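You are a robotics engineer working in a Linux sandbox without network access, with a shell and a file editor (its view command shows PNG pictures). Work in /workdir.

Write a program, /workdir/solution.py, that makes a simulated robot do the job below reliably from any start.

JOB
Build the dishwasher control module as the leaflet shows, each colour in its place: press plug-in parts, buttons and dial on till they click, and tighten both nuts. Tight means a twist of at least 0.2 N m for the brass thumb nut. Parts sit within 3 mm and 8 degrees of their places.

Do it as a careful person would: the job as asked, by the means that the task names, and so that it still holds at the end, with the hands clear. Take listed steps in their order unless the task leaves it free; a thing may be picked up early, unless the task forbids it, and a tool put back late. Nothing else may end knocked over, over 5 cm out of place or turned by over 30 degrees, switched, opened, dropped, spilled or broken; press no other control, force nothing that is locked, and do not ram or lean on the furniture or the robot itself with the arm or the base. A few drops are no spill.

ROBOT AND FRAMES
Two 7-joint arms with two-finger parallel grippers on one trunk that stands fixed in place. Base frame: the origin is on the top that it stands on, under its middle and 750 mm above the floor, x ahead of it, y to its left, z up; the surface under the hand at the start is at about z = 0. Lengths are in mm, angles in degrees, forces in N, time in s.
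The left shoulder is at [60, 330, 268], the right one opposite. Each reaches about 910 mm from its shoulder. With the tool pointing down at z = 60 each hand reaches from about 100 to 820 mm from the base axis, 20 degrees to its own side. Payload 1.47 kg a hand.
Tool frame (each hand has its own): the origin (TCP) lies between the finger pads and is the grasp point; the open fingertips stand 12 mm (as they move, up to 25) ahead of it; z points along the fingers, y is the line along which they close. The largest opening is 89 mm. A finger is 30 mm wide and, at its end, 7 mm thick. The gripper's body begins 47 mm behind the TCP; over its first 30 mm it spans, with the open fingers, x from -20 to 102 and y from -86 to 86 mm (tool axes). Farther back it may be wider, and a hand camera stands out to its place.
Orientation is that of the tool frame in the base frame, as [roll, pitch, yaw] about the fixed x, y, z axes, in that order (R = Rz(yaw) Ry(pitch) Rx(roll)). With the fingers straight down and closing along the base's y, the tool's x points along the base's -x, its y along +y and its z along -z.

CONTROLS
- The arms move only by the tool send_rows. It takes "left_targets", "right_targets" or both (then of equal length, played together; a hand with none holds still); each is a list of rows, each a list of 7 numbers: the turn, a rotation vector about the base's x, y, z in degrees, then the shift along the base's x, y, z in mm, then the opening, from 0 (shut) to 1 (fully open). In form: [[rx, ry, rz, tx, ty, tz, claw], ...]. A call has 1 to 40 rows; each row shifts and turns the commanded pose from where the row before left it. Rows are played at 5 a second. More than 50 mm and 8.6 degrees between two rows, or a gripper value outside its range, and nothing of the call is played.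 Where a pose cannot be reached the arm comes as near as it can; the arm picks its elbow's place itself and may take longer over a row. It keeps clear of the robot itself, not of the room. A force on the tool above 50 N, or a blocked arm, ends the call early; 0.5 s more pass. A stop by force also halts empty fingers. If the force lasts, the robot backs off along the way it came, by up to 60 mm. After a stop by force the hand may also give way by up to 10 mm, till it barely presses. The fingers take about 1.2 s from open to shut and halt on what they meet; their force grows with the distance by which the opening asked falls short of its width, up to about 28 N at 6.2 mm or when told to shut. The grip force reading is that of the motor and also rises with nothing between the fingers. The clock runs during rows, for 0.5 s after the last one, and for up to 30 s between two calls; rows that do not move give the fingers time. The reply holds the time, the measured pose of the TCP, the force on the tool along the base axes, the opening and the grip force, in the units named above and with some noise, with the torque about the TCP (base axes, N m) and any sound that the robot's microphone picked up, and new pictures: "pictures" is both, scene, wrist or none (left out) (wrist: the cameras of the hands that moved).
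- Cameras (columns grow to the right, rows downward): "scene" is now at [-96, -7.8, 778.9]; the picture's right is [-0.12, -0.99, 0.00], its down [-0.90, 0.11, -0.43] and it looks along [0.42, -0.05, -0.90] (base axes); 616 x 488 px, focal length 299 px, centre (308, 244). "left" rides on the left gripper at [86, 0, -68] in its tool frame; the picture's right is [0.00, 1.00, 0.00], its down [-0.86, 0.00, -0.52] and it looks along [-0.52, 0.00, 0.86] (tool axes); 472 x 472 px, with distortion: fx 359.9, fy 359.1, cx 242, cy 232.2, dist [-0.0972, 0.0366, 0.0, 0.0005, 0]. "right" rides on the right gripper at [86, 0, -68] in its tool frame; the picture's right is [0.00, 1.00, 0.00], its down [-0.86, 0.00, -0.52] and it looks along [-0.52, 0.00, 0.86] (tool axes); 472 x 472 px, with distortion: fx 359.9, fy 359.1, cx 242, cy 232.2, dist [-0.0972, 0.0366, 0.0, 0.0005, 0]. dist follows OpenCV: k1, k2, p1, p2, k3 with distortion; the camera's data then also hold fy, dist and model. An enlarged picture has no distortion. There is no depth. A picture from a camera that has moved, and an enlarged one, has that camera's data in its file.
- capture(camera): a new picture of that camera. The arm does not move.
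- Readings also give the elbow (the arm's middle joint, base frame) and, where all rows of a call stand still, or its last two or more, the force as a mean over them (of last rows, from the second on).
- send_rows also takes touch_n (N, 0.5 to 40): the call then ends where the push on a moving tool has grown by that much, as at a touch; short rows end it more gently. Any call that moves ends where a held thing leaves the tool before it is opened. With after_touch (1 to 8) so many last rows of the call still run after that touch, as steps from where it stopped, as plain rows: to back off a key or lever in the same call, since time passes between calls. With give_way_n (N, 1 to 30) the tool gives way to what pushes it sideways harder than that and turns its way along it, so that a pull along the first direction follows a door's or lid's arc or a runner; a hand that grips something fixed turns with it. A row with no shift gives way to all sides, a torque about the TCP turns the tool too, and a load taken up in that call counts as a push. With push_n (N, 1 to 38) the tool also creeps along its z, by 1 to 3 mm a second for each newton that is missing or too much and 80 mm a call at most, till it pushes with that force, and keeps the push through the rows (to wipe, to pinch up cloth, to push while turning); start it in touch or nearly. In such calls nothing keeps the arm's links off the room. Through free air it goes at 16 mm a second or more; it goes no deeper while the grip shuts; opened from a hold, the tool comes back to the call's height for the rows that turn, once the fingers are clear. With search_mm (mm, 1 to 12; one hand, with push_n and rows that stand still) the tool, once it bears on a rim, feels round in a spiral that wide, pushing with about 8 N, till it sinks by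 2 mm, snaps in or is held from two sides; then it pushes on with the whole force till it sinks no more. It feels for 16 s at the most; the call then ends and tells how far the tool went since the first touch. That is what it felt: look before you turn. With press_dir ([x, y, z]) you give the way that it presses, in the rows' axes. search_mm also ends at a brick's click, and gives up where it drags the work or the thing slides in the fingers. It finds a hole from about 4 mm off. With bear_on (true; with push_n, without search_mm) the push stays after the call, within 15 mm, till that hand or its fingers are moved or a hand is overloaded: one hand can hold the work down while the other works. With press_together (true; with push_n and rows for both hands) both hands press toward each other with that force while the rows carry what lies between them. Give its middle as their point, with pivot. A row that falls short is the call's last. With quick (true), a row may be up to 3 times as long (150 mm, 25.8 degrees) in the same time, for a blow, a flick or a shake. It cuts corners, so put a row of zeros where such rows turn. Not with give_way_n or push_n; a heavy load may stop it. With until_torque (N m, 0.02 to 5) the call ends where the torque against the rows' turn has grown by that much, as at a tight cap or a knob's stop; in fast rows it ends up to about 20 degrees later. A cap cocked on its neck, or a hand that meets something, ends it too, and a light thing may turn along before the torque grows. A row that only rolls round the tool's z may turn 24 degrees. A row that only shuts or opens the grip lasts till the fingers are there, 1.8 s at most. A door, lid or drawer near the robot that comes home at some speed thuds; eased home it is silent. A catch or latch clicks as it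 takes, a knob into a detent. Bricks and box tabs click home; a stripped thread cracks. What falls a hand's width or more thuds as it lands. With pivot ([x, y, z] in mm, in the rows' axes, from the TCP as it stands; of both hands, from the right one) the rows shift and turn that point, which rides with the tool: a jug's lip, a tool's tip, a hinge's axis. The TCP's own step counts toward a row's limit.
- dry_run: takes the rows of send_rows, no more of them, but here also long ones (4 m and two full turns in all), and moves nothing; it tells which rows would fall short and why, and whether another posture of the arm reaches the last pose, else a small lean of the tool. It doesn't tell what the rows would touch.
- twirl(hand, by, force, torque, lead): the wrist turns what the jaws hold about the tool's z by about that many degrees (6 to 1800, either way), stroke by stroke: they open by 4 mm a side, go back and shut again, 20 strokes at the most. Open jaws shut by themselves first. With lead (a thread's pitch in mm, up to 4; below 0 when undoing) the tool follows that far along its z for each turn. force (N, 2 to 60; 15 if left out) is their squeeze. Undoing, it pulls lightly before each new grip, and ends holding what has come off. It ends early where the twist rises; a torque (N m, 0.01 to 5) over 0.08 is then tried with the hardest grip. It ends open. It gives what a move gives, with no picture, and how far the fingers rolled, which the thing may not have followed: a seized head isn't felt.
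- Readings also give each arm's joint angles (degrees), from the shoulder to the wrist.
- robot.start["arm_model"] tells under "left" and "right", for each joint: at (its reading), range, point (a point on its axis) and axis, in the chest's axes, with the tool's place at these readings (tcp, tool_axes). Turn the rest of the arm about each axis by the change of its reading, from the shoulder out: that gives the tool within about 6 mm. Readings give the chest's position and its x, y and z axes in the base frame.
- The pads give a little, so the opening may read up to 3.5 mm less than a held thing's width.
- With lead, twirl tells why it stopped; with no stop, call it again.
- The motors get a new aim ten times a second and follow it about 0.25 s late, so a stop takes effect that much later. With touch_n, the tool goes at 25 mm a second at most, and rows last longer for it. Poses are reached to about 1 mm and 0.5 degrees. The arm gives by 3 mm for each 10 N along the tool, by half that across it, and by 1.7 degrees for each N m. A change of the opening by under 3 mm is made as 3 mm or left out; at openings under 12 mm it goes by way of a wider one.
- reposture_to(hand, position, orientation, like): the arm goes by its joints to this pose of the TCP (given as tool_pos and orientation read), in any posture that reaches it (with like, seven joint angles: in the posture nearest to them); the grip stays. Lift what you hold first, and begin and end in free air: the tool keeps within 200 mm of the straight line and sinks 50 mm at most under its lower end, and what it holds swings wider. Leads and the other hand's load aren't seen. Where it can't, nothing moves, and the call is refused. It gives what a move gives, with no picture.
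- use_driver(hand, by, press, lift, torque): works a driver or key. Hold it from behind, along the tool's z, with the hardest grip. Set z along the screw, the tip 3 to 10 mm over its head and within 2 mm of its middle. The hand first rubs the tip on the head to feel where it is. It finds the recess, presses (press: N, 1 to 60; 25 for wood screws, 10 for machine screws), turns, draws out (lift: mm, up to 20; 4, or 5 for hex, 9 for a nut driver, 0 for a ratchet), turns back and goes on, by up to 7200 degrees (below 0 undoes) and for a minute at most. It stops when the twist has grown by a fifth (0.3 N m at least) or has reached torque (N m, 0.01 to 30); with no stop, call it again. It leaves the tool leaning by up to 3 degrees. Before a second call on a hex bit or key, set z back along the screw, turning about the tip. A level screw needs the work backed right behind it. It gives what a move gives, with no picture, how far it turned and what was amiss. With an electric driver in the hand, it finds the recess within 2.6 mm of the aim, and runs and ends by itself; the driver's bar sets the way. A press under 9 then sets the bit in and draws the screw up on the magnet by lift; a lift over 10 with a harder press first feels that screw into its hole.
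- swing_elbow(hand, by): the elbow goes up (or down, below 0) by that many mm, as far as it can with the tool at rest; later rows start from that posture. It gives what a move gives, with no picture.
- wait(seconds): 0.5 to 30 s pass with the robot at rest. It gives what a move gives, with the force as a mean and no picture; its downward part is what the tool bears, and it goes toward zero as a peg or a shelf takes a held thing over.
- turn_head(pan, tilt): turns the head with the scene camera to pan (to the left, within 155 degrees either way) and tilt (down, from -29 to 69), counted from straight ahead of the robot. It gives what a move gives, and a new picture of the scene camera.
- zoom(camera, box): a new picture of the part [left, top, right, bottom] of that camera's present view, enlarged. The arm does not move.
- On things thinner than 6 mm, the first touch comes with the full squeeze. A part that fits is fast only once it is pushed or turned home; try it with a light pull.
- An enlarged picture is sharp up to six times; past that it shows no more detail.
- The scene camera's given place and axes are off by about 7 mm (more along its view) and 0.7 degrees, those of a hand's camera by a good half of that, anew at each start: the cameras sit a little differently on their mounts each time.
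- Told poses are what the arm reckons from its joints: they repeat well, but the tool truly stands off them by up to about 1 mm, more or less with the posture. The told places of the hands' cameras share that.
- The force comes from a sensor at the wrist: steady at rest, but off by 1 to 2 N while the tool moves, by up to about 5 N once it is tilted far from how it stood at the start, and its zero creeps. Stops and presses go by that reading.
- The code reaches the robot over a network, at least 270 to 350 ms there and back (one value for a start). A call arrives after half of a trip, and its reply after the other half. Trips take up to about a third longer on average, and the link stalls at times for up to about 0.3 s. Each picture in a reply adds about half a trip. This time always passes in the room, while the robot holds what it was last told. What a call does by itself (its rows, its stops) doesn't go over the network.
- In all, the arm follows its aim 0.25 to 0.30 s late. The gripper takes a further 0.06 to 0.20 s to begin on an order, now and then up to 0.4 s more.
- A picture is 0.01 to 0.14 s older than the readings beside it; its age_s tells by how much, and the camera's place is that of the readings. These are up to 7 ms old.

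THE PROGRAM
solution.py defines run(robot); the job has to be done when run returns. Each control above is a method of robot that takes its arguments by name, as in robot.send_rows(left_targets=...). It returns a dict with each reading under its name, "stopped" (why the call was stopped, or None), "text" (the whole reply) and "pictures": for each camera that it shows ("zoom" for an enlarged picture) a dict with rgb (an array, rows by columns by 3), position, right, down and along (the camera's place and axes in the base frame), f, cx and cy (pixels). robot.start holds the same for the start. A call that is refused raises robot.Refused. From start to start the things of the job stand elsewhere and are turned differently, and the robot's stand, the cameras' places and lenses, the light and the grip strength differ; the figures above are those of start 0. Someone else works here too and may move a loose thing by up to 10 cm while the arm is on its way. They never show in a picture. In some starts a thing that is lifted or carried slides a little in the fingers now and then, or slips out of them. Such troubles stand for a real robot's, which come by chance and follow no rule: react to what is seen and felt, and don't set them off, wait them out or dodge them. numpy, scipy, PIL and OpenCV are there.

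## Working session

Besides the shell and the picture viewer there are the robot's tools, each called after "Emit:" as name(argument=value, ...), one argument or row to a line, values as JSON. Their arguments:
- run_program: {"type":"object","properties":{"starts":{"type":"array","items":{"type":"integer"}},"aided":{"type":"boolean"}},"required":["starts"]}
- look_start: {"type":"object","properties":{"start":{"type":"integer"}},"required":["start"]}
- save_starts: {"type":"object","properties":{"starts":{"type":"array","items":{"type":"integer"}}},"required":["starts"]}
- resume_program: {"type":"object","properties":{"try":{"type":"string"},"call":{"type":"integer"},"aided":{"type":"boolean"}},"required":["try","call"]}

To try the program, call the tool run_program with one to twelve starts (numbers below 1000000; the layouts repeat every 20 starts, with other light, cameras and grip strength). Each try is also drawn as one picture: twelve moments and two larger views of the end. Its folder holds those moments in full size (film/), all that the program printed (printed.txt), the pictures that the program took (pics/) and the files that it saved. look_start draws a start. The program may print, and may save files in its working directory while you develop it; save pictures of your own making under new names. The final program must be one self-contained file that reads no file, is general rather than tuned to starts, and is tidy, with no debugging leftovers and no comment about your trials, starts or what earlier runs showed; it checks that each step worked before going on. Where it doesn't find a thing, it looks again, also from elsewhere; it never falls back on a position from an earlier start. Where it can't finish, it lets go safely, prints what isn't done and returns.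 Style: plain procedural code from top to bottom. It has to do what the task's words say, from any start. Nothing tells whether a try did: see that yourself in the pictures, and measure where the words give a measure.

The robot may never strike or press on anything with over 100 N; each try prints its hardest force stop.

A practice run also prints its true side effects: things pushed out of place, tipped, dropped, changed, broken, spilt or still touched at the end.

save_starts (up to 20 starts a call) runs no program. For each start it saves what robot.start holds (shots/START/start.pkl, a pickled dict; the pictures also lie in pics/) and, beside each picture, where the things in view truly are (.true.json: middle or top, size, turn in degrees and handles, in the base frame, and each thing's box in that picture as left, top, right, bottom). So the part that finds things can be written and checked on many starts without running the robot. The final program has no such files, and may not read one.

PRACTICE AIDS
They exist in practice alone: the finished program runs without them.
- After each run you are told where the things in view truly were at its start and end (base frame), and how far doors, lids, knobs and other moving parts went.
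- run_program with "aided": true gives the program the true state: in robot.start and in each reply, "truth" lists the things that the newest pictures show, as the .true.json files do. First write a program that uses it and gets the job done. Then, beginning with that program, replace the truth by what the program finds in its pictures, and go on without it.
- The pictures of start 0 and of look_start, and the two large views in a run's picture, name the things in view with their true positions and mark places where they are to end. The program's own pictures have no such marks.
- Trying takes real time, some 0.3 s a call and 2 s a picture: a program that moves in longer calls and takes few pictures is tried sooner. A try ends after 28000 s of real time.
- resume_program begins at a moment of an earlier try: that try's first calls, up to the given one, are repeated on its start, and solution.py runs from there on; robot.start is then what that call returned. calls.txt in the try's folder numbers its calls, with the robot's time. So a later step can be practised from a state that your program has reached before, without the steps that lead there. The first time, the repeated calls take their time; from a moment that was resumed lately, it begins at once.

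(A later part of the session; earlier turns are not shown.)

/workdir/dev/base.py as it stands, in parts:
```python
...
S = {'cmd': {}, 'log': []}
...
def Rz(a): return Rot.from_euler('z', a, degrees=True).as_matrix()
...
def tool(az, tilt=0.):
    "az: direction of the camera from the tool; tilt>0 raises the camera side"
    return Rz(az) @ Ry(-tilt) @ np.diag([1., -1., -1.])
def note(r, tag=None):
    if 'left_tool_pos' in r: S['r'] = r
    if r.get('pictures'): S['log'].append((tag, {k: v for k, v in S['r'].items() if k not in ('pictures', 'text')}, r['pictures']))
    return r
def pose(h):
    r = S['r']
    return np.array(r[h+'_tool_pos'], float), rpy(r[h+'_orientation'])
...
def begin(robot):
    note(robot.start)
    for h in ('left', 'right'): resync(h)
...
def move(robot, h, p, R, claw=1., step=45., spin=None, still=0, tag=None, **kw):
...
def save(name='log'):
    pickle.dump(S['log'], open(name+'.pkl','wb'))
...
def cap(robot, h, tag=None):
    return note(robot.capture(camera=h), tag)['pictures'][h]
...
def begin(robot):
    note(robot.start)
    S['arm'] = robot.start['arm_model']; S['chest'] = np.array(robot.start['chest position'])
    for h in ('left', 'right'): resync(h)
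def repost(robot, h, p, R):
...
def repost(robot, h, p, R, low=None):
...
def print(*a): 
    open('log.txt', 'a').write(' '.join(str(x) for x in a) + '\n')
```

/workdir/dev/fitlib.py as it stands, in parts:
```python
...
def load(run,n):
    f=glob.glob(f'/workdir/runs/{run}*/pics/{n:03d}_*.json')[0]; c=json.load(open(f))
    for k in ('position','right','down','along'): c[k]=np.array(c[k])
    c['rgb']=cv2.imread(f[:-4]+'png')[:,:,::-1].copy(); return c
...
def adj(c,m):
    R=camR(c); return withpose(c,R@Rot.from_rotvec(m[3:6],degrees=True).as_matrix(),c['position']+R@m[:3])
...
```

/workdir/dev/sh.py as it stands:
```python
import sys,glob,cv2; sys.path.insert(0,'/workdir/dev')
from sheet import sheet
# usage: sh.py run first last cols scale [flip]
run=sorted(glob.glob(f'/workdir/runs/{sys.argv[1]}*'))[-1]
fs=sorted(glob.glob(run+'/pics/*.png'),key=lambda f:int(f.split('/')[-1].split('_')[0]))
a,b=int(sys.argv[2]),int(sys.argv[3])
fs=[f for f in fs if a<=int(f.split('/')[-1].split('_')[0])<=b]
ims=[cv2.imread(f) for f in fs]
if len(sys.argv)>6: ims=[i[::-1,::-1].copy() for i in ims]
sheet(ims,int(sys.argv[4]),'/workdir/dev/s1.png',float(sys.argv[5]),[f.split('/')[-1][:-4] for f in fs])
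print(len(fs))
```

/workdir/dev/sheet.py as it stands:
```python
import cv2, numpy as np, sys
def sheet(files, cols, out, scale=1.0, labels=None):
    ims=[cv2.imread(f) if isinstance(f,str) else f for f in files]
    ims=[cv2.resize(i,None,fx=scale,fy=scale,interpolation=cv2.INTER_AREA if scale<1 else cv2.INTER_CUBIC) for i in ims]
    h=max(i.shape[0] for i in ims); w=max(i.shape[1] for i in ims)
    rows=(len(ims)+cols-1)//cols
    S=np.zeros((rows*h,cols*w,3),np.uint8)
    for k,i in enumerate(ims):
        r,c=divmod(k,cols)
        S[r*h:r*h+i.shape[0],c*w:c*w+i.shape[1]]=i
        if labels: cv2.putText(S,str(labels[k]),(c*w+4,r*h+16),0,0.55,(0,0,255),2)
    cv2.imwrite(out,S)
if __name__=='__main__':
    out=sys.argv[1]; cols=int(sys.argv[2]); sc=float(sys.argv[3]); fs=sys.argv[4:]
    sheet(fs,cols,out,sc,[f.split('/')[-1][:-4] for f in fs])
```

View /workdir/dev/s1.png

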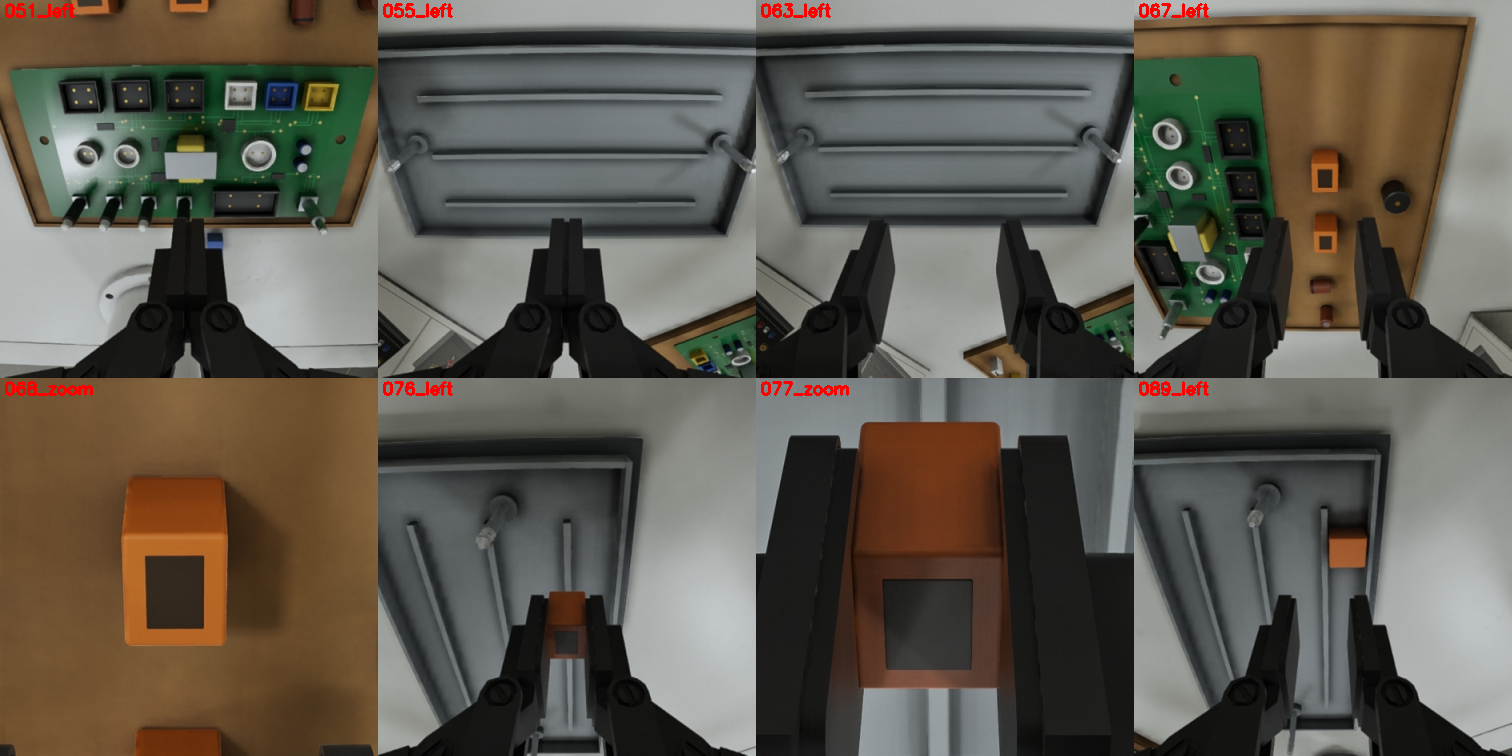

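```bash
cd /workdir; cat > dev/tr.py <<'E'
import json,glob,sys
def things(n):
    out={}
    for f in sorted(glob.glob(f'/workdir/shots/{n}/pics/*.true.json')):
        for t in json.load(open(f))['things']:
            out[(t['name'],tuple(t['centre']))]=t
    return list(out.values())
if __name__=='__main__':
    for n in sys.argv[1:]:
        print('start',n)
        for t in things(n): print('  ',t['name'],t['centre'],t['size'],t['yaw'],t['tilt'],t.get('foot_top_z'),{k:v for k,v in t.items() if k not in('name','centre','size','yaw','tilt','foot_top_z','box')})
E
python3 dev/tr.py 0; tail -40 runs/008_start0/printed.txt | cut -c1-250; python3 - <<'E'
import pickle
s=pickle.load(open('/workdir/shots/0/start.pkl','rb'))
print(s['arm_model']['left']); print(s['arm_model']['right'])
E
```

```text
start 0
   control housing [261.0, -117.0, 30.0] [280.0, 160.0, 59.0] 144.0 0 [0.0, 59.0] {}
   green circuit board [251.0, 290.0, 30.0] [240.0, 120.0, 43.0] -90.0 0 [8.0, 51.0] {}
   control fascia [276.0, -477.0, 29.0] [264.0, 144.0, 42.0] -88.0 0 [8.0, 50.0] {}
   plug-in relay [421.0, 462.0, 8.0] [20.0, 16.0, 22.0] 74.0 90 [0.0, 16.0] {}
   plug-in relay [349.0, 342.0, 19.0] [20.0, 16.0, 22.0] -90.0 0 [8.0, 30.0] {}
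   plug-in relay [349.0, 290.0, 19.0] [20.0, 16.0, 22.0] -90.0 0 [8.0, 30.0] {}
   round board fuse [344.0, 224.0, 14.0] [12.0, 12.0, 18.0] -179.0 90 [8.0, 20.0] {}
   round board fuse [349.0, 186.0, 17.0] [12.0, 12.0, 18.0] -90.0 0 [8.0, 26.0] {}
   timer display [364.0, 474.0, 11.0] [46.0, 20.0, 22.0] -47.0 0 [0.0, 22.0] {}
   board buzzer [397.0, 320.0, 17.0] [18.0, 18.0, 17.0] -90.0 0 [8.0, 25.0] {}
   white coding plug [397.0, 182.0, 17.0] [14.0, 12.0, 18.0] -90.0 0 [8.0, 26.0] {}
   blue coding plug [157.0, 270.0, 6.0] [14.0, 12.0, 18.0] -89.0 90 [0.0, 12.0] {}
   yellow coding plug [399.0, 239.0, 14.0] [14.0, 12.0, 18.0] 139.0 90 [8.0, 20.0] {}
   brass thumb nut [420.0, -376.0, 16.0] [26.0, 25.0, 15.0] -88.0 0 [8.0, 23.0] {}
   brass thumb nut [377.0, -441.0, 16.0] [26.0, 25.0, 15.0] -90.0 0 [8.0, 23.0] {}
   blue button cap [384.0, -600.0, 15.0] [18.0, 18.0, 13.0] 21.0 0 [8.0, 21.0] {}
{'at': [-52.65, -32.87, 43.43, 132.68, 22.9, 73.72, 159.13], 'range': [[-175.0, 175.0], [-116.0, 118.0], [-175.0, 175.0], [-3.0, 181.0], [-175.0, 175.0], [-95.0, 178.0], [-175.0, 175.0]], 'point': [[60.0, 330.0, 0.0], [60.0, 330.0, 0.0], [-36.5, 203.6, 246.1], [11.6, 207.1, 266.8], [348.3, 303.3, 239.6], [348.3, 303.3, 239.6], [419.4, 330.4, 142.7]], 'axis': [[0.0, 0.0, -1.0], [-0.7949, 0.6067, 0.0], [0.3293, 0.4315, -0.8399], [-0.2269, 0.8996, 0.3731], [-0.8971, -0.3423, 0.2796], [-0.3566, 0.9343, -0.0006], [-0.0009, 0.0003, 1.0]], 'slides': [False, False, False, False, False, False, False], 'tcp': [419.5, 330.4, -7.1], 'tool_axes': [[-1.0, -0.0003, -0.0009], [-0.0003, 1.0, -0.0003], [0.0009, -0.0003, -1.0]]}
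{'at': [22.79, -1.56, 4.36, 109.3, 0.14, 72.27, -152.82], 'range': [[-175.0, 175.0], [-116.0, 118.0], [-175.0, 175.0], [-3.0, 181.0], [-175.0, 175.0], [-95.0, 178.0], [-175.0, 175.0]], 'point': [[60.0, -330.0, 0.0], [60.0, -330.0, 0.0], [52.7, -333.1, 292.9], [99.4, -309.1, 294.3], [410.7, -149.6, 263.8], [410.7, -149.6, 263.8], [478.3, -114.9, 166.7]], 'axis': [[0.0, 0.0, 1.0], [-0.3874, 0.9219, 0.0], [-0.025, -0.0105, 0.9996], [-0.4563, 0.8898, -0.0021], [0.8478, 0.434, -0.3048], [-0.4556, 0.8902, 0.0003], [-0.0004, 0.0002, -1.0]], 'slides': [False, False, False, False, False, False, False], 'tcp': [478.2, -114.9, 16.9], 'tool_axes': [[-1.0, 0.0013, 0.0004], [0.0013, 1.0, 0.0002], [-0.0004, 0.0002, -1.0]]}
```

```bash
cd /workdir; cat > dev/allt.py <<'E'
import pickle,json,glob
def truth(run):
    L=pickle.load(open(glob.glob(f'/workdir/runs/{run}*/log.pkl')[0],'rb')); out={}
    for tag,r,p in L:
        for c in p.values():
            for t in c.get('truth',[]) : out[(t['name'],tuple(t['centre']))]=t
    return list(out.values())
for t in truth('007_start0'): print(t['name'],t['centre'],t['yaw'],t['tilt'])
E
python3 dev/allt.py; cat runs/008_start0/printed.txt | head; ls runs/008_start0; head -30 runs/008_start0/calls.txt | cut -c1-200
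```

```text
control housing [261.0, -117.0, 30.0] 144.0 0
green circuit board [251.0, 290.0, 30.0] -90.0 0
control fascia [276.0, -477.0, 29.0] -88.0 0
plug-in relay [421.0, 462.0, 8.0] 74.0 90
plug-in relay [349.0, 342.0, 19.0] -90.0 0
plug-in relay [349.0, 290.0, 19.0] -90.0 0
round board fuse [344.0, 224.0, 14.0] -179.0 90
round board fuse [349.0, 186.0, 17.0] -90.0 0
timer display [364.0, 474.0, 11.0] -47.0 0
board buzzer [397.0, 320.0, 17.0] -90.0 0
white coding plug [397.0, 182.0, 17.0] -90.0 0
blue coding plug [157.0, 270.0, 6.0] -89.0 90
yellow coding plug [399.0, 239.0, 14.0] 139.0 90
brass thumb nut [420.0, -376.0, 16.0] -88.0 0
brass thumb nut [377.0, -441.0, 16.0] -90.0 0
blue button cap [384.0, -600.0, 15.0] 21.0 0
white button cap [362.0, -305.0, 7.0] 177.0 0
calls.txt
film
film.png
log.pkl
log.txt
pics
printed.txt
solution.py
1 3.1 s send_rows
2 4.6 s send_rows
3 7.8 s reposture_to
4 10.4 s send_rows
5 12.5 s send_rows
6 13.8 s send_rows
7 14.9 s send_rows
8 16.9 s send_rows
9 19.9 s send_rows
10 21.2 s send_rows
11 22.3 s send_rows
12 24.4 s send_rows
13 27.5 s send_rows
14 28.8 s send_rows
15 29.9 s send_rows
16 32.0 s send_rows
17 34.9 s send_rows
18 36.2 s send_rows
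19 37.2 s send_rows
20 39.3 s send_rows
21 42.9 s send_rows
22 44.1 s send_rows
23 45.2 s send_rows
24 48.3 s reposture_to
25 50.6 s send_rows
26 55.0 s send_rows
27 56.3 s send_rows
28 57.6 s send_rows
29 61.2 s reposture_to
30 63.5 s send_rows
```

```bash
cd /workdir; python3 dev/sh.py 007_start0 0 100 4 0.8; python3 - <<'E'
import pickle
L=pickle.load(open('/workdir/runs/007_start0/log.pkl','rb'))
for tag,r,p in L:
    for k,c in p.items(): print(tag,k,c['position'],[t['name'][:9] for t in c.get('truth',[])])
E
```

```text
16
None scene [-96.   -7.8 778.9] []
None right [ 391.8 -114.9  352.5] []
None left [333.  330.3 328.2] []
survey left [310.1 299.9 400.6] ['control h', 'green cir', 'control f', 'plug-in r', 'plug-in r', 'plug-in r', 'round boa', 'round boa', 'timer dis', 'board buz', 'white cod', 'blue codi', 'yellow co', 'brass thu', 'brass thu', 'blue butt']
half zoom [310.1 299.9 400.5] []
finger zoom [310.1 299.9 400.5] []
finger zoom [310.1 299.9 400.5] []
survey left [310.1 559.6 399.6] ['control h', 'green cir', 'control f', 'plug-in r', 'plug-in r', 'plug-in r', 'round boa', 'timer dis', 'board buz', 'white cod', 'blue codi', 'yellow co', 'brass thu', 'brass thu', 'blue butt', 'white but']
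finger zoom [310.1 559.5 399.5] []
survey right [ 310.6 -549.7  400.3] ['control h', 'green cir', 'control f', 'plug-in r', 'plug-in r', 'plug-in r', 'round boa', 'timer dis', 'board buz', 'white cod', 'blue codi', 'yellow co', 'brass thu', 'brass thu', 'blue butt', 'white but']
survey right [ 310.5 -269.5  400. ] ['control h', 'green cir', 'control f', 'plug-in r', 'plug-in r', 'plug-in r', 'round boa', 'timer dis', 'board buz', 'white cod', 'blue codi', 'yellow co', 'brass thu', 'brass thu', 'blue butt', 'white but']
half zoom [ 310.5 -269.6  400. ] []
finger zoom [ 310.5 -269.6  400. ] []
finger zoom [ 310.5 -269.6  400. ] []
survey right [310.4   9.3 400.6] ['control h', 'green cir', 'control f', 'plug-in r', 'plug-in r', 'plug-in r', 'round boa', 'round boa', 'timer dis', 'board buz', 'white cod', 'blue codi', 'yellow co', 'brass thu', 'brass thu', 'blue butt']
finger zoom [310.4   9.4 400.5] []
```

View /workdir/dev/s1.png

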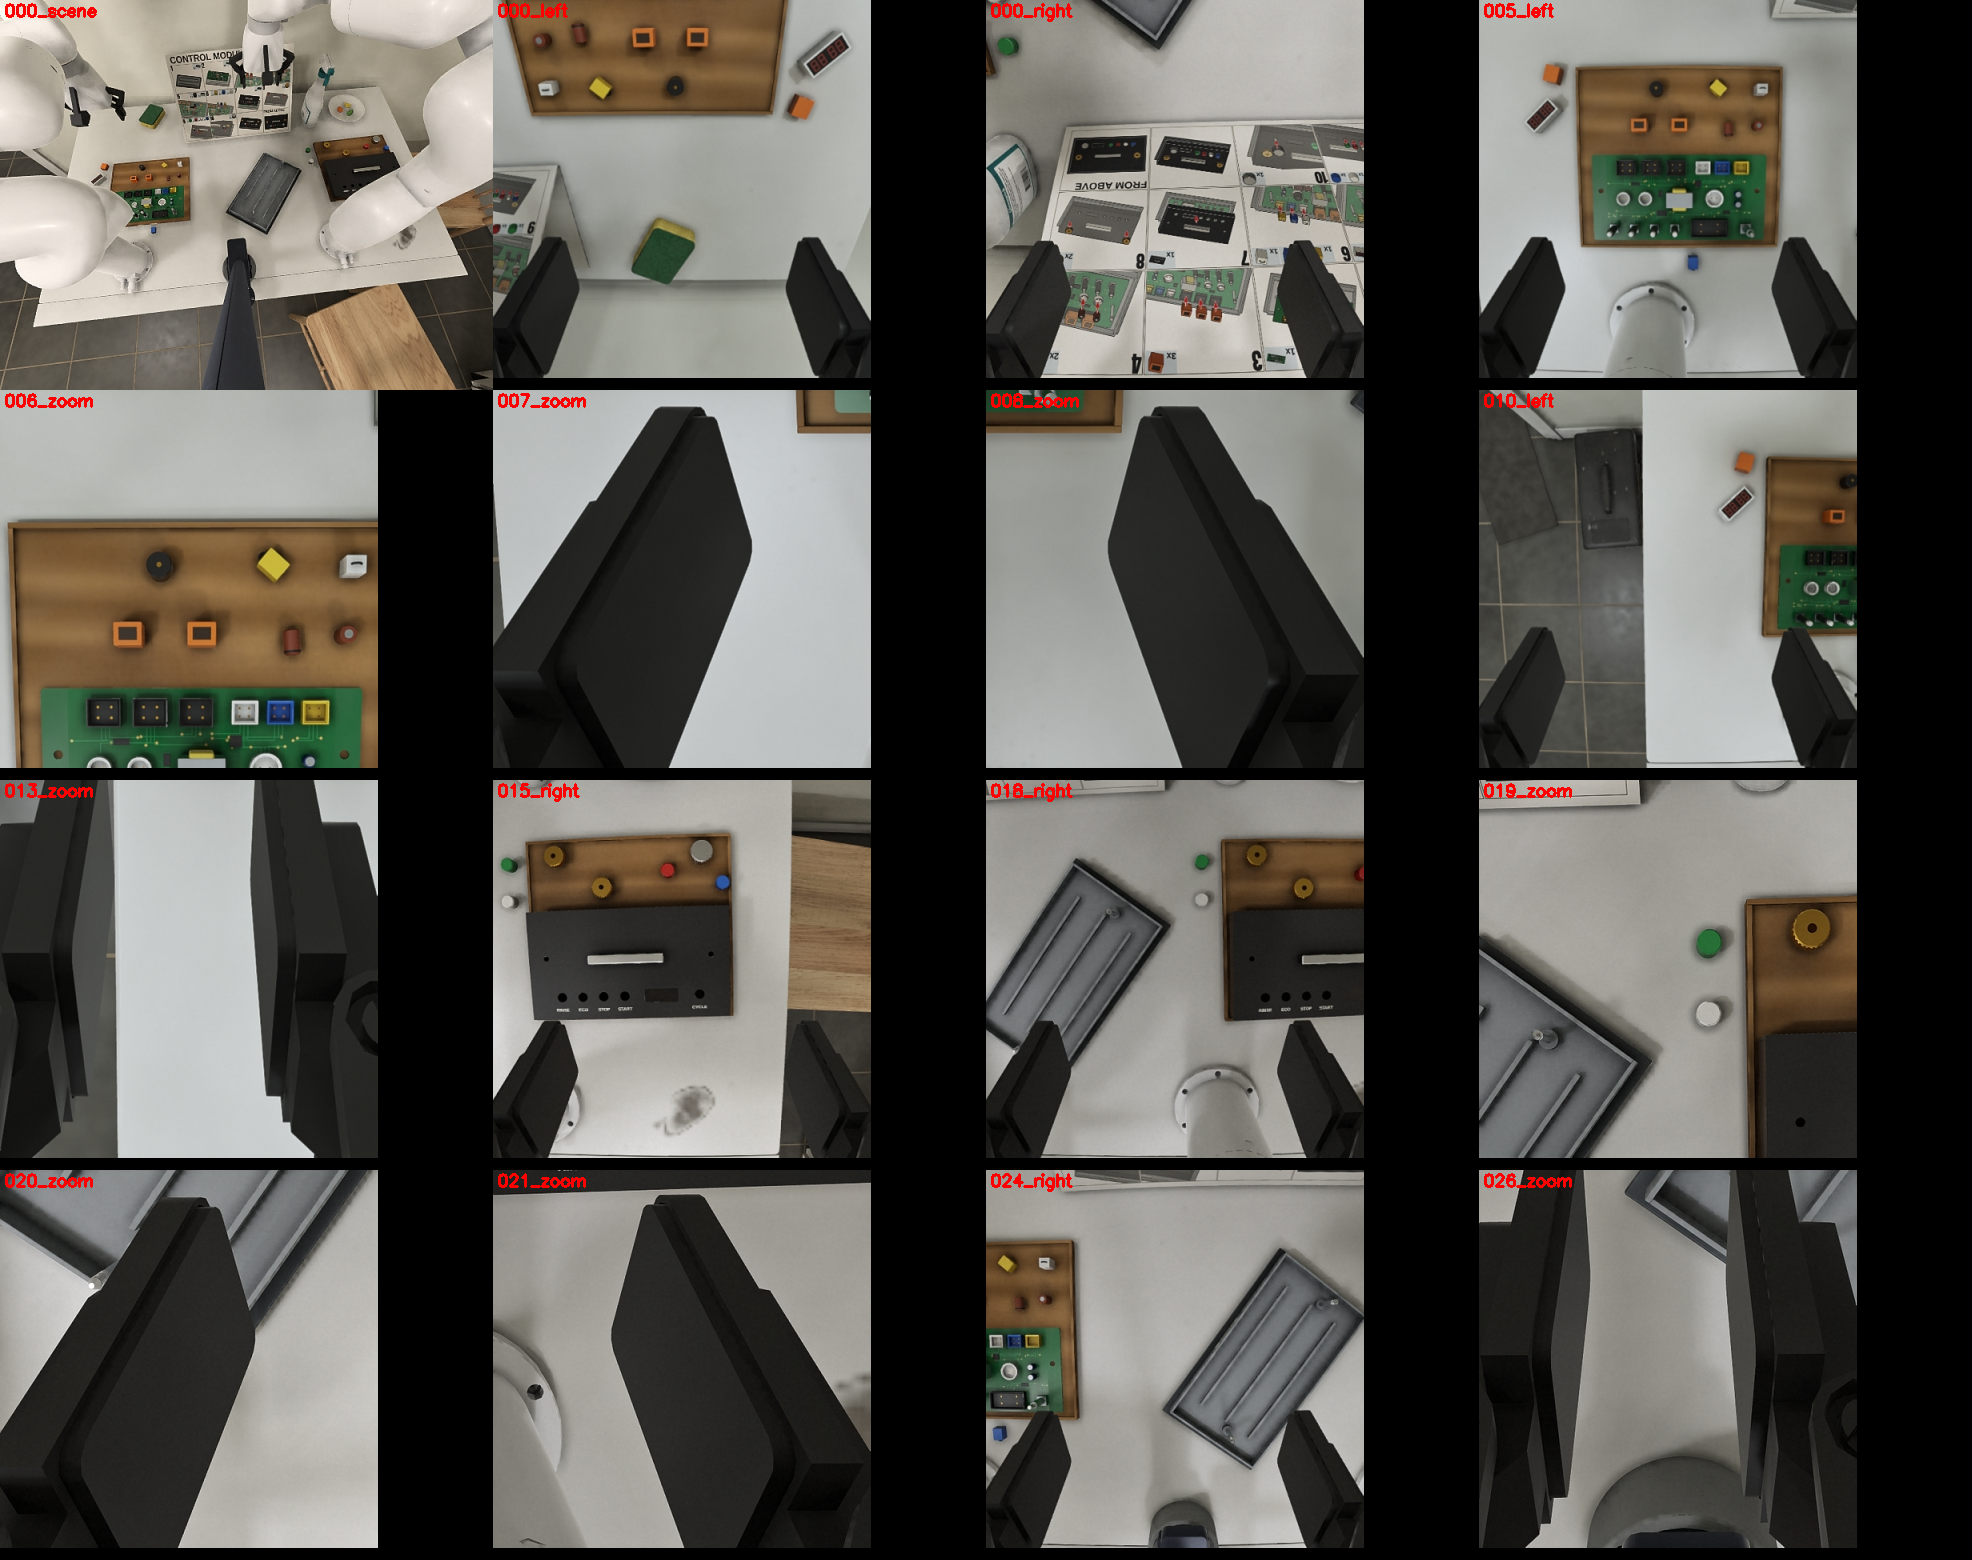

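```bash
cd /workdir; cat > dev/t3.py <<'E'
exec(open('/workdir/dev/fitlib.py').read())
del print
def back(c,uv,z):
    p=cv2.undistortPoints(np.array([uv],float)[:,None]+.5,np.array([[c['f'],0,c['cx']],[0,c.get('fy',c['f']),c['cy']],[0,0,1]]),np.array(c.get('dist',[0]*5),float))[0,0]
    d=c['along']+p[0]*c['right']+p[1]*c['down']; return c['position']+d*(z-c['position'][2])/d[2]
m=np.array([2,.55,-3.4,.43,.3,.22])
c=adj(load('007_start0',15),m); im=c['rgb'].astype(int)
def cen(mask,u,v):
    ys,xs=np.nonzero(mask); k=np.hypot(xs-u,ys-v)<18; return xs[k].mean(),ys[k].mean()
r,g,b=im.transpose(2,0,1)
print('red',back(c,cen((r>150)&(g<80),218,112),21))
print('dial',back(c,cen((abs(r-b)<20)&(r>110),260,88),26))
print('green',back(c,cen((g>r+40)&(g>110),17,105),13))
print('blue',back(c,cen((b>r+60)&(b>140),287,128),21))
E
python3 dev/t3.py
```

```text
red [ 398.55 -527.47   21.  ]
dial [ 421.56 -571.69   26.  ]
green [ 411.55 -304.9    13.  ]
blue [ 382.8 -599.9   21. ]
```

```bash
cd /workdir; cat > dev/common0.py <<'E'
HY = 144.17; H0 = np.array([260.56, -117.02, 0])
def at(x, y, z): return H0 + Rz(HY) @ [x, y, z]
def brief(r): return [l for l in r['text'].split('\n') if not l.startswith(('left_', 'right_', 'clock', 'chest', 'head', 'left joints', 'right joints'))]
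def rel(robot, h, rows, **kw):
    r = note(robot.send_rows(**{h+'_targets': [[float(x) for x in w] for w in rows]}, **kw))
    p, R = S['cmd'][h]; S['cmd'][h] = (p + np.array(rows)[:, 3:6].sum(0), R)
    if r['stopped'] or 'push_n' in kw: S['cmd'][h] = (pose(h)[0], R)
    print('rel', h, round(r['clock'],1), r[h+'_tool_pos'], r[h+'_orientation'], 'F', r[h+'_force'], 'T', r[h+'_wrist_torque'], 'o', r[h+'_opening'], r[h+'_grip_force'], [l[:130] for l in brief(r)], [(k, r[k]) for k in r if not k.startswith(('left', 'right', 'clock', 'chest', 'head','stopped','text','pictures','truth'))])
    return r
def pick(robot, h, P, az, w, tilt=0.):
    R = tool(az, tilt); P = np.array(P, float); c = (w + 12) / 88.7
    repost(robot, h, P + [0, 0, 90], R, P)
    move(robot, h, P + [0, 0, 25], R, c, still=2)
    move(robot, h, P, R, c, step=5, touch_n=5)
    rel(robot, h, [[0,0,0,0,0,0,0]])
    move(robot, h, P + [0, 0, 100], R, 0, step=20)
def insert(robot, h, T, az, w, mode):
    R = tool(az); T = np.array(T, float)
    repost(robot, h, T + [0, 0, 70], R, T)
    move(robot, h, T + [0, 0, 12], R, 0, still=2)
    move(robot, h, T + [0, 0, 9], R, 0, still=2)
    if mode == 0:
        for k in range(9):
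            r = rel(robot, h, [[0,0,0,0,0,-1,0]]*2+[[0,0,0,0,0,0,0]]*2)
            if r[h+'_force'][2] > 28: break
    elif mode == 1:
        rel(robot, h, [[0,0,0,0,0,-1,0]]*25, touch_n=30)
    elif mode == 2:
        rel(robot, h, [[0,0,0,0,0,-1,0]]*12, touch_n=4)
        rel(robot, h, [[0,0,0,0,0,0,0]]*10, push_n=30)
    elif mode == 3:
        rel(robot, h, [[0,0,0,0,0,0,0]]*4, push_n=30, search_mm=3)
    c = (w + 6) / 88.7
    rel(robot, h, [[0,0,0,0,0,0,c]])
    rel(robot, h, [[0,0,0,0,0,25,c]]*3, pictures='wrist')
E
cat > dev/e7.py <<'E'
def run(robot):
    begin(robot)
    move(robot, 'right', [310, -200, 330], tool(180))
    move(robot, 'left', [310, 330, 300], tool(180))
    repost(robot, 'left', [280, 620, 300], tool(50))
    h = 'right'
    pick(robot, h, [250.82, 290, 8+10+23.5], 179.95, 34)
    cap(robot, h, 'boardhand')
    R = tool(HY-90); H = at(0, 0, 18+10+23.5)
    move(robot, h, [280, 80, 140], tool(180), 0)
    move(robot, h, H+[0,0,80], R, 0, spin=-125.8, still=3)
    cap(robot, h, 'boardhand')
    move(robot, h, H+[0,0,47], R, 0, still=2)
    rel(robot, h, [[0,0,0,0,0,-1,0]]*14, touch_n=6)
    rel(robot, h, [[0,0,0,0,0,-3,0]]*13, touch_n=8)
    rel(robot, h, [[0,0,0,0,0,0,0]]*2)
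    c = 46/88.7
    rel(robot, h, [[0,0,0,0,0,0,c]])
    rel(robot, h, [[0,0,0,0,0,25,c]]*4, pictures='wrist')
    repost(robot, h, [280, -600, 300], tool(-50))
    h = 'left'
    repost(robot, h, [330, 300, 200], tool(0))
    pick(robot, h, [349, 342, 8+8+25.], 90, 16); insert(robot, h, at(-72, 42, 22+8+25), HY+180, 16, 0)
    pick(robot, h, [349, 290, 8+8+25.], 90, 16); insert(robot, h, at(-38, 42, 22+8+25), HY+180, 16, 1)
    pick(robot, h, [349, 186, 8+8+25.], 90, 12); insert(robot, h, at(-76, 0, 22+8+25), HY+180, 12, 2)
    pick(robot, h, [397, 320, 8+8+25.], 90, 18); insert(robot, h, at(48, 0, 22+8+25), HY+180, 18, 3)
    pick(robot, h, [364, 474, 8+25.], -47, 20); insert(robot, h, at(42, -42, 22+8+25), HY+180, 20, 0)
    pick(robot, h, [397, 182, 8+8+25.], 90, 12); insert(robot, h, at(32, 42, 22+8+25), HY+180, 12, 0)
    repost(robot, h, [280, 620, 300], tool(50))
    save()
E
cat dev/base.py dev/common0.py dev/e7.py > solution.py
```

```text
(no output)
```

Emit:
run_program(
  starts=[0],
)

```text
start 0: the program ran to its end; ended at 228 s after 112 calls; force stops 0; side effects: none; picture: runs/009_start0/film.png
truly, at the start (base frame, mm): control housing middle [261.0, -117.0, 30.0], turned 144.0 degrees; green circuit board middle [251.0, 290.0, 30.0], turned -90.0 degrees; control fascia middle [276.0, -477.0, 29.0], turned -88.0 degrees; plug-in relay middle [421.0, 462.0, 8.0], turned 74.0 degrees; plug-in relay middle [349.0, 342.0, 19.0], turned -90.0 degrees; plug-in relay middle [349.0, 290.0, 19.0], turned -90.0 degrees; round board fuse middle [344.0, 224.0, 14.0], turned -179.0 degrees; round board fuse middle [349.0, 186.0, 17.0], turned -90.0 degrees; timer display middle [364.0, 474.0, 11.0], turned -47.0 degrees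; board buzzer middle [397.0, 320.0, 17.0], turned -90.0 degrees; white coding plug middle [397.0, 182.0, 17.0], turned -90.0 degrees; blue coding plug middle [157.0, 270.0, 6.0], turned -89.0 degrees; yellow coding plug middle [399.0, 239.0, 14.0], turned 139.0 degrees; brass thumb nut middle [420.0, -376.0, 16.0], turned -88.0 degrees; brass thumb nut middle [377.0, -441.0, 16.0], turned -90.0 degrees; blue button cap middle [384.0, -600.0, 15.0], turned 21.0 degrees
truly, at the end (base frame, mm): control housing middle [261.0, -117.0, 30.0], turned 144.0 degrees; green circuit board middle [261.0, -118.0, 40.0], turned 144.0 degrees; control fascia middle [276.0, -477.0, 29.0], turned -88.0 degrees; plug-in relay middle [421.0, 462.0, 8.0], turned 74.0 degrees; plug-in relay middle [295.0, -194.0, 33.0], turned 144.0 degrees; plug-in relay middle [267.0, -174.0, 34.0], turned 144.0 degrees; round board fuse middle [344.0, 223.0, 14.0], turned -85.0 degrees; round board fuse middle [323.0, -162.0, 31.0], turned 143.0 degrees; timer display middle [251.0, -59.0, 33.0], turned -36.0 degrees; board buzzer middle [222.0, -90.0, 31.0], turned 144.0 degrees; white coding plug middle [396.0, 165.0, 17.0], turned -98.0 degrees; blue coding plug middle [157.0, 270.0, 6.0], turned -89.0 degrees; yellow coding plug middle [399.0, 239.0, 14.0], turned 139.0 degrees; brass thumb nut middle [420.0, -376.0, 16.0], turned -88.0 degrees; brass thumb nut middle [377.0, -441.0, 16.0], turned -90.0 degrees; blue button cap middle [384.0, -600.0, 15.0], turned 21.0 degrees
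```

```bash
cd /workdir; grep -v '^repost' runs/009_start0/log.txt | sed -e 's/ stop None j \[[^]]*\]//' -e 's/\[\] \[\]//' | cut -c1-300; python3 dev/sh.py 009 1 200 5 0.8
```

```text
move right [ 310 -200  330] err [-0.4 -0.4 -0.3] [ 0.1 -0.1 -0.1] F [-0.2, 0.0, 0.3] o 88.7 0.1
move left [310 330 300] err [-0.1  0.1  0.1] [ 0.  -0.4  0. ] F [-0.1, 0.0, -0.2] o 88.7 0.0
refused right [250.82 290.   131.5 ] [  72.89   40.51    0.     75.09   -0.     64.4  -107.05] it found no way there; nothing moved
move right [250.82 290.    66.5 ] err [-0.22 -0.4  -0.4 ] [-0.1   0.   -0.05] F [-0.5, -0.2, 0.1] o 46.1 0.1
move right [250.82 290.    41.5 ] err [-0.72  0.5  -1.1 ] [-0.2   0.    0.05] F [-0.5, -0.1, 0.0] o 46.1 0.0
rel right 15.3 [250.1, 290.6, 40.9] [-179.8, 0.0, -180.0] F [-0.6, -0.4, 0.2] T [0.19, -0.06, 0.03] o 34.0 28.1 
move right [250.82 290.   141.5 ] err [ -0.72   0.1  -17.8 ] [-0.2   0.    0.05] F [-0.1, -0.1, -1.9] o 34.0 27.9
     ['right hand out of reach, approached as far as the arm can: row 5 (row 5: the arm would meet the other arm; short by 17.0 mm and 0.0 degrees)']
move right [280  80 140] err [ -0.8   0.1 -17.9] [-0.2  0.  -0.1] F [0.0, -0.4, -1.7] o 34.0 28.6
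move right [ 260.56 -117.02  131.5 ] err [ -0.76   0.72 -17.2 ] [-0.02  0.14  0.43] F [-0.1, -0.3, -2.0] o 34.0 27.7
move right [ 260.56 -117.02   98.5 ] err [ -0.16   0.42 -17.1 ] [0.14 0.02 0.33] F [1.7, 1.6, -1.8] o 34.0 28.1
rel right 30.1 [260.5, -116.5, 67.1] [-179.9, 0.1, 54.5] F [0.5, -0.4, -1.7] T [0.08, -0.05, -0.03] o 34.0 27.5 
rel right 32.5 [260.4, -116.7, 51.1] [180.0, 0.0, 54.4] F [0.7, 0.0, -1.9] T [0.07, -0.04, -0.05] o 34.0 28.1 ["stopped in row 8 (right hand): the force on the tool changed by as much as was asked; the commanded pose now lies on the row's lin"] []
rel right 33.8 [260.4, -116.7, 50.8] [-180.0, -0.1, 54.4] F [-0.6, -0.8, -0.3] T [0.25, 0.1, 0.07] o 34.0 27.7 
rel right 35.2 [260.5, -116.6, 50.8] [-180.0, 0.0, 54.4] F [-0.3, -0.4, 0.1] T [0.06, -0.06, 0.01] o 46.4 0.0 
rel right 36.9 [259.8, -116.4, 151.1] [-180.0, -0.2, 54.4] F [-0.2, 0.1, -0.1] T [0.0, -0.05, 0.02] o 46.4 0.0 
move left [349. 342.  66.] err [-0.7  0.   0.4] [0.2 0.  0. ] F [0.0, 0.1, -0.2] o 27.5 0.0
move left [349. 342.  41.] err [0.1 0.1 0.3] [0.2 0.  0.1] F [0.0, 0.2, -0.1] o 27.5 0.0
rel left 49.8 [349.1, 342.0, 41.2] [-180.0, -0.2, 90.1] F [0.1, 0.2, -0.2] T [-0.03, 0.01, 0.0] o 16.0 27.9 
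move left [349. 342. 141.] err [ 0.2 -0.6  0.1] [0.2 0.  0.1] F [-0.1, 0.4, -0.1] o 16.0 27.5
move left [ 294.35 -193.22   67.  ] err [0.05 0.02 0.2 ] [ 0.   -0.    0.03] F [0.0, 0.4, -0.2] o 16.0 27.8
move left [ 294.35 -193.22   64.  ] err [-0.05  0.22  0.2 ] [ 0.   -0.    0.03] F [-0.1, 0.3, -0.2] o 16.0 28.0
rel left 58.9 [294.5, -193.3, 62.1] [-180.0, 0.0, -35.8] F [-0.1, 0.3, 0.0] T [-0.05, -0.01, 0.0] o 16.0 28.3 
rel left 60.5 [294.8, -193.6, 61.2] [180.0, -0.1, -35.7] F [-0.5, 1.4, 2.5] T [-0.02, -0.03, 0.02] o 16.0 27.7 
rel left 62.1 [294.8, -193.8, 61.1] [180.0, -0.1, -35.7] F [-1.4, 3.1, 5.8] T [0.03, -0.03, 0.03] o 16.0 28.0 
rel left 63.8 [294.8, -193.8, 61.1] [180.0, -0.2, -35.7] F [-1.1, 4.9, 8.6] T [0.04, -0.02, 0.03] o 16.0 27.7 
rel left 65.5 [294.8, -193.9, 61.0] [-179.9, -0.2, -35.6] F [-2.1, 6.8, 12.5] T [0.08, -0.03, 0.04] o 16.0 27.8 
rel left 67.3 [294.6, -193.9, 57.4] [179.9, -0.2, -35.7] F [-1.4, 3.2, 9.1] T [0.09, -0.01, 0.0] o 16.0 27.7 ['heard: snap'] [('heard', 'snap')]
rel left 69.0 [294.6, -194.0, 57.4] [179.9, -0.2, -35.7] F [-1.6, 4.5, 12.1] T [0.14, 0.06, 0.0] o 16.0 28.2 
rel left 70.6 [294.7, -194.1, 57.4] [180.0, -0.1, -35.7] F [-2.5, 6.5, 15.6] T [0.19, 0.07, 0.0] o 16.0 28.2 
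rel left 72.3 [294.8, -194.2, 57.4] [180.0, -0.1, -35.7] F [-3.5, 8.5, 19.6] T [0.26, 0.09, 0.0] o 16.0 27.4 
rel left 74.4 [294.7, -194.0, 57.3] [179.9, -0.1, -35.8] F [-0.1, 0.2, -0.1] T [-0.03, -0.01, 0.0] o 21.9 0.1 
rel left 75.9 [294.2, -192.4, 120.4] [179.9, -0.1, -35.8] F [0.0, 0.4, -0.3] T [-0.05, -0.01, 0.01] o 21.9 0.1 
move left [349. 290.  66.] err [ 0.6 -0.7 -0.1] [ 0.2 -0.  -0.1] F [0.0, 0.1, -0.1] o 28.1 0.1
move left [349. 290.  41.] err [ 0.8 -0.6  0.3] [ 0.2 -0.  -0.1] F [0.0, 0.3, -0.1] o 28.1 0.0
rel left 85.5 [348.7, 289.5, 41.5] [-180.0, -0.2, 89.9] F [0.3, 0.3, 0.0] T [-0.06, 0.02, 0.0] o 16.0 28.3 
move left [349. 290. 141.] err [-0.3  0.4  0. ] [ 0.2 -0.  -0.1] F [0.0, 0.2, -0.4] o 16.0 27.8
move left [ 266.78 -173.32   67.  ] err [ 0.02  0.42 -0.6 ] [ 0.06  0.08 -0.07] F [0.1, 0.2, 0.0] o 16.0 27.5
move left [ 266.78 -173.32   64.  ] err [ 0.32 -0.38  0.1 ] [ 0.06  0.08 -0.07] F [-0.1, 0.2, -0.2] o 16.0 27.9
rel left 98.6 [267.3, -174.0, 56.7] [179.9, 0.1, -35.9] F [-0.3, 0.5, 1.5] T [-0.06, 0.02, 0.0] o 16.0 27.7 ["stopped in row 24 (left hand): the force on the tool changed by as much as was asked; the commanded pose now lies on the row's lin"] []
rel left 100.0 [266.6, -172.9, 56.4] [179.9, 0.1, -35.9] F [-0.1, 0.5, -0.1] T [-0.07, -0.03, 0.0] o 21.9 0.1 
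rel left 101.5 [266.6, -172.5, 130.9] [179.9, 0.0, -35.9] F [-0.1, 0.4, -0.4] T [-0.06, -0.02, 0.0] o 21.9 0.0 
move left [349. 186.  66.] err [-0.2  0.1 -0.1] [-0.2 -0.   0.1] F [-0.1, 0.4, 0.0] o 24.8 0.0
move left [349. 186.  41.] err [0.1 0.2 0.2] [-0.2 -0.   0.2] F [-0.2, 0.3, 0.0] o 24.8 0.0
rel left 109.9 [349.2, 186.2, 41.2] [-180.0, 0.2, 90.2] F [0.0, 0.2, 0.1] T [-0.03, 0.0, -0.01] o 12.4 28.0 
move left [349. 186. 141.] err [-0.4  0.3  0.5] [-0.2 -0.   0.2] F [-0.1, 0.6, -0.2] o 12.4 27.8
move left [ 322.18 -161.51   67.  ] err [ 0.32  0.61 -0.2 ] [-0.19  0.26  0.23] F [-0.1, 0.6, -0.1] o 12.4 28.0
move left [ 322.18 -161.51   64.  ] err [0.22 0.41 0.1 ] [-0.19  0.26  0.23] F [-0.1, 0.4, 0.0] o 12.4 27.6
rel left 120.7 [322.6, -161.8, 56.5] [179.7, 0.1, -35.6] F [0.1, 0.7, 0.7] T [-0.08, 0.02, 0.0] o 12.4 28.4 ["stopped in row 10 (left hand): the force on the tool changed by as much as was asked; the commanded pose now lies on the row's lin"] []
rel left 123.6 [323.7, -163.1, 53.2] [-179.9, -0.2, -36.0] F [-6.4, 14.5, 30.1] T [0.24, 0.17, 0.0] o 12.4 28.3 ['heard: snap'] [('heard', 'snap')]
rel left 126.3 [323.7, -163.1, 53.2] [-180.0, -0.3, -36.0] F [-0.1, 0.7, 0.1] T [-0.1, -0.02, 0.0] o 18.0 0.0 
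rel left 127.8 [322.6, -161.3, 111.3] [-179.9, -0.1, -36.0] F [-0.3, 0.4, -0.9] T [-0.04, -0.03, 0.0] o 18.0 0.1 
move left [397. 320.  66.] err [ 0.3  0.2 -0.1] [ 0.1 -0.2  0.1] F [-0.1, 0.6, 0.2] o 29.9 0.1
move left [397. 320.  41.] err [ 0.   0.1 -0.1] [ 0.1 -0.1  0.1] F [-0.1, 0.6, 0.1] o 29.9 0.1
rel left 137.0 [397.0, 320.1, 41.1] [179.8, -0.1, 90.1] F [0.0, 0.5, 0.3] T [-0.08, -0.03, 0.0] o 18.0 28.2 
move left [397. 320. 141.] err [-0.1 -0.3  0.1] [ 0.1 -0.1  0.1] F [-0.1, 0.6, -0.2] o 18.0 27.9
move left [221.64 -88.92  67.  ] err [0.56 0.22 0.  ] [-0.18 -0.24  0.03] F [-0.1, 0.5, -0.3] o 18.0 27.6
move left [221.64 -88.92  64.  ] err [ 0.56 -0.08  0.3 ] [-0.18 -0.24  0.03] F [-0.1, 0.4, 0.1] o 18.0 27.7
rel left 153.1 [221.7, -87.6, 55.3] [179.0, -1.4, -35.5] F [0.7, -0.2, 0.2] T [-0.03, -0.02, -0.01] o 18.0 27.9 ['the left tool went since the first touch: [-1.0, 2.1, -1.2]', 'heard: snap', 'stopped in row 4 (left hand): it sank and bears again, or is held from two sides; the commanded pose is now 
rel left 155.1 [221.7, -87.6, 55.2] [179.0, -1.4, -35.5] F [-0.1, 0.7, 0.0] T [-0.1, -0.02, 0.0] o 23.6 0.0 
rel left 156.6 [221.4, -86.9, 130.4] [179.0, -1.4, -35.5] F [0.0, 0.6, -0.2] T [-0.09, -0.02, 0.0] o 23.6 0.1 
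move left [364. 474.  58.] err [-0.1 -0.3  0. ] [-0.14  0.15 -0.  ] F [0.0, 0.6, 0.0] o 31.6 0.0
move left [364. 474.  33.] err [ 0.4 -0.1 -0.3] [-0.14  0.15 -0.  ] F [0.1, 0.7, 0.0] o 31.6 0.0
rel left 165.2 [364.6, 474.0, 33.0] [179.8, 0.0, -47.0] F [0.1, 0.7, 0.4] T [-0.11, 0.02, 0.0] o 20.1 28.0 
move left [364. 474. 133.] err [-0.1 -0.2 -0.3] [-0.14  0.15 -0.  ] F [0.0, 0.6, -0.6] o 20.1 28.2
move left [251.09 -58.38  67.  ] err [0.61 0.38 0.2 ] [ 0.1  -0.2  -0.07] F [-0.1, 0.6, -0.2] o 20.1 27.7
move left [251.09 -58.38  64.  ] err [ 0.51  0.18 -0.1 ] [ 0.1  -0.2  -0.07] F [0.0, 0.8, -0.3] o 20.1 27.9
rel left 175.0 [251.6, -58.5, 61.6] [-179.8, -0.1, -35.9] F [0.0, 0.5, -0.2] T [-0.08, -0.01, -0.01] o 20.1 28.1 
rel left 176.7 [251.4, -58.4, 59.6] [-179.8, -0.1, -35.9] F [-0.2, 0.3, -0.3] T [-0.05, -0.04, 0.0] o 20.1 28.0 
rel left 178.5 [251.3, -58.2, 58.2] [-179.8, -0.1, -35.9] F [-0.2, 0.6, -0.2] T [-0.08, -0.03, -0.01] o 20.1 27.8 
rel left 180.3 [251.6, -58.5, 56.5] [-179.9, -0.1, -35.9] F [-0.1, 0.8, 0.7] T [-0.12, -0.03, 0.01] o 20.1 27.7 
rel left 181.9 [251.6, -58.6, 56.3] [-179.9, -0.1, -35.9] F [-0.9, 2.5, 5.0] T [-0.08, 0.02, 0.0] o 20.1 28.7 
rel left 183.8 [252.0, -59.1, 56.0] [-179.9, -0.1, -35.9] F [-1.5, 3.6, 9.3] T [-0.04, 0.05, 0.01] o 20.1 28.3 
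rel left 185.4 [252.0, -59.2, 56.0] [-179.9, -0.2, -35.9] F [-1.3, 4.2, 13.0] T [-0.01, 0.07, 0.02] o 20.1 27.7 
rel left 187.1 [252.1, -59.5, 55.8] [-179.8, -0.3, -35.8] F [-2.5, 5.7, 17.1] T [0.05, 0.02, 0.03] o 20.1 28.0 
rel left 188.8 [252.1, -59.7, 55.0] [-180.0, -0.1, -35.9] F [-2.3, 6.7, 19.6] T [0.08, 0.17, -0.01] o 20.1 28.1 ['heard: snap'] [('heard', 'snap')]
rel left 190.4 [251.8, -59.4, 54.8] [-179.9, 0.0, -35.9] F [-0.1, 0.5, -0.1] T [-0.07, -0.02, 0.0] o 26.0 0.1 
rel left 191.9 [251.6, -58.7, 121.7] [-180.0, -0.1, -35.9] F [-0.2, 0.7, -0.2] T [-0.11, -0.04, 0.0] o 26.0 0.0 
move left [397. 182.  66.] err [-0.2 -0.2  0. ] [0.1 0.1 0.1] F [-0.3, 0.7, 0.0] o 22.8 0.0
move left [397. 182.  41.] err [0.2 0.2 0.5] [0.1 0.  0.1] F [-0.1, 0.5, 0.2] o 22.8 0.0
rel left 200.0 [397.2, 182.0, 40.5] [-180.0, -0.1, 90.1] F [-0.1, 0.3, -0.1] T [-0.04, -0.03, 0.0] o 12.1 27.9 
move left [397. 182. 141.] err [-0.5  0.4  0.1] [0.1 0.1 0.1] F [-0.3, 0.6, -0.3] o 12.1 27.9
move left [ 210.03 -132.34   67.  ] err [181.17 263.64  16.9 ] [  0.11   0.04 106.83] F [-0.2, 0.3, 0.0] o 0.0 23.0
move left [ 210.03 -132.34   64.  ] err [181.57 263.44  16.8 ] [  0.11   0.04 106.83] F [0.0, 0.4, 0.0] o 0.0 22.7
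rel left 208.5 [392.2, 132.0, 78.7] [-179.9, 0.0, 71.0] F [-0.2, 0.8, -0.2] T [-0.13, -0.03, 0.0] o 0.0 23.4 
rel left 210.2 [391.1, 132.1, 76.3] [-179.9, 0.0, 71.0] F [-0.1, 0.6, 0.0] T [-0.08, -0.02, -0.01] o 0.0 22.5 
rel left 211.9 [391.5, 131.9, 75.2] [-179.9, 0.0, 71.0] F [-0.2, 0.7, 0.0] T [-0.1, -0.03, -0.01] o 0.0 22.8 
rel left 213.6 [391.6, 131.7, 73.0] [-179.9, 0.0, 71.0] F [-0.2, 0.5, 0.0] T [-0.07, -0.03, 0.0] o 0.0 22.8 
rel left 215.3 [391.9, 131.5, 70.7] [-179.9, 0.0, 71.0] F [-0.3, 0.5, 0.1] T [-0.07, -0.05, 0.0] o 0.0 22.4 
rel left 216.9 [391.8, 131.5, 68.6] [-179.9, 0.0, 71.0] F [-0.2, 0.5, 0.1] T [-0.07, -0.05, 0.0] o 0.0 22.9 
rel left 218.6 [391.5, 131.6, 66.4] [-179.9, 0.0, 71.0] F [-0.3, 0.8, 0.0] T [-0.11, -0.05, 0.0] o 0.0 23.0 
rel left 220.3 [391.5, 131.6, 64.3] [-179.9, 0.0, 71.0] F [-0.2, 0.6, 0.1] T [-0.09, -0.03, 0.0] o 0.0 21.7 
rel left 221.9 [391.7, 131.6, 62.1] [-179.9, 0.0, 71.0] F [-0.1, 0.6, 0.1] T [-0.08, -0.02, -0.01] o 0.0 22.7 
rel left 223.6 [391.7, 131.6, 62.1] [-179.9, 0.0, 71.0] F [-0.3, 0.6, 0.0] T [-0.09, -0.04, 0.0] o 18.0 0.0 
rel left 225.0 [391.2, 131.7, 137.4] [-179.9, 0.0, 71.0] F [-0.2, 0.7, -0.3] T [-0.1, -0.03, -0.01] o 18.0 0.0 
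9
```

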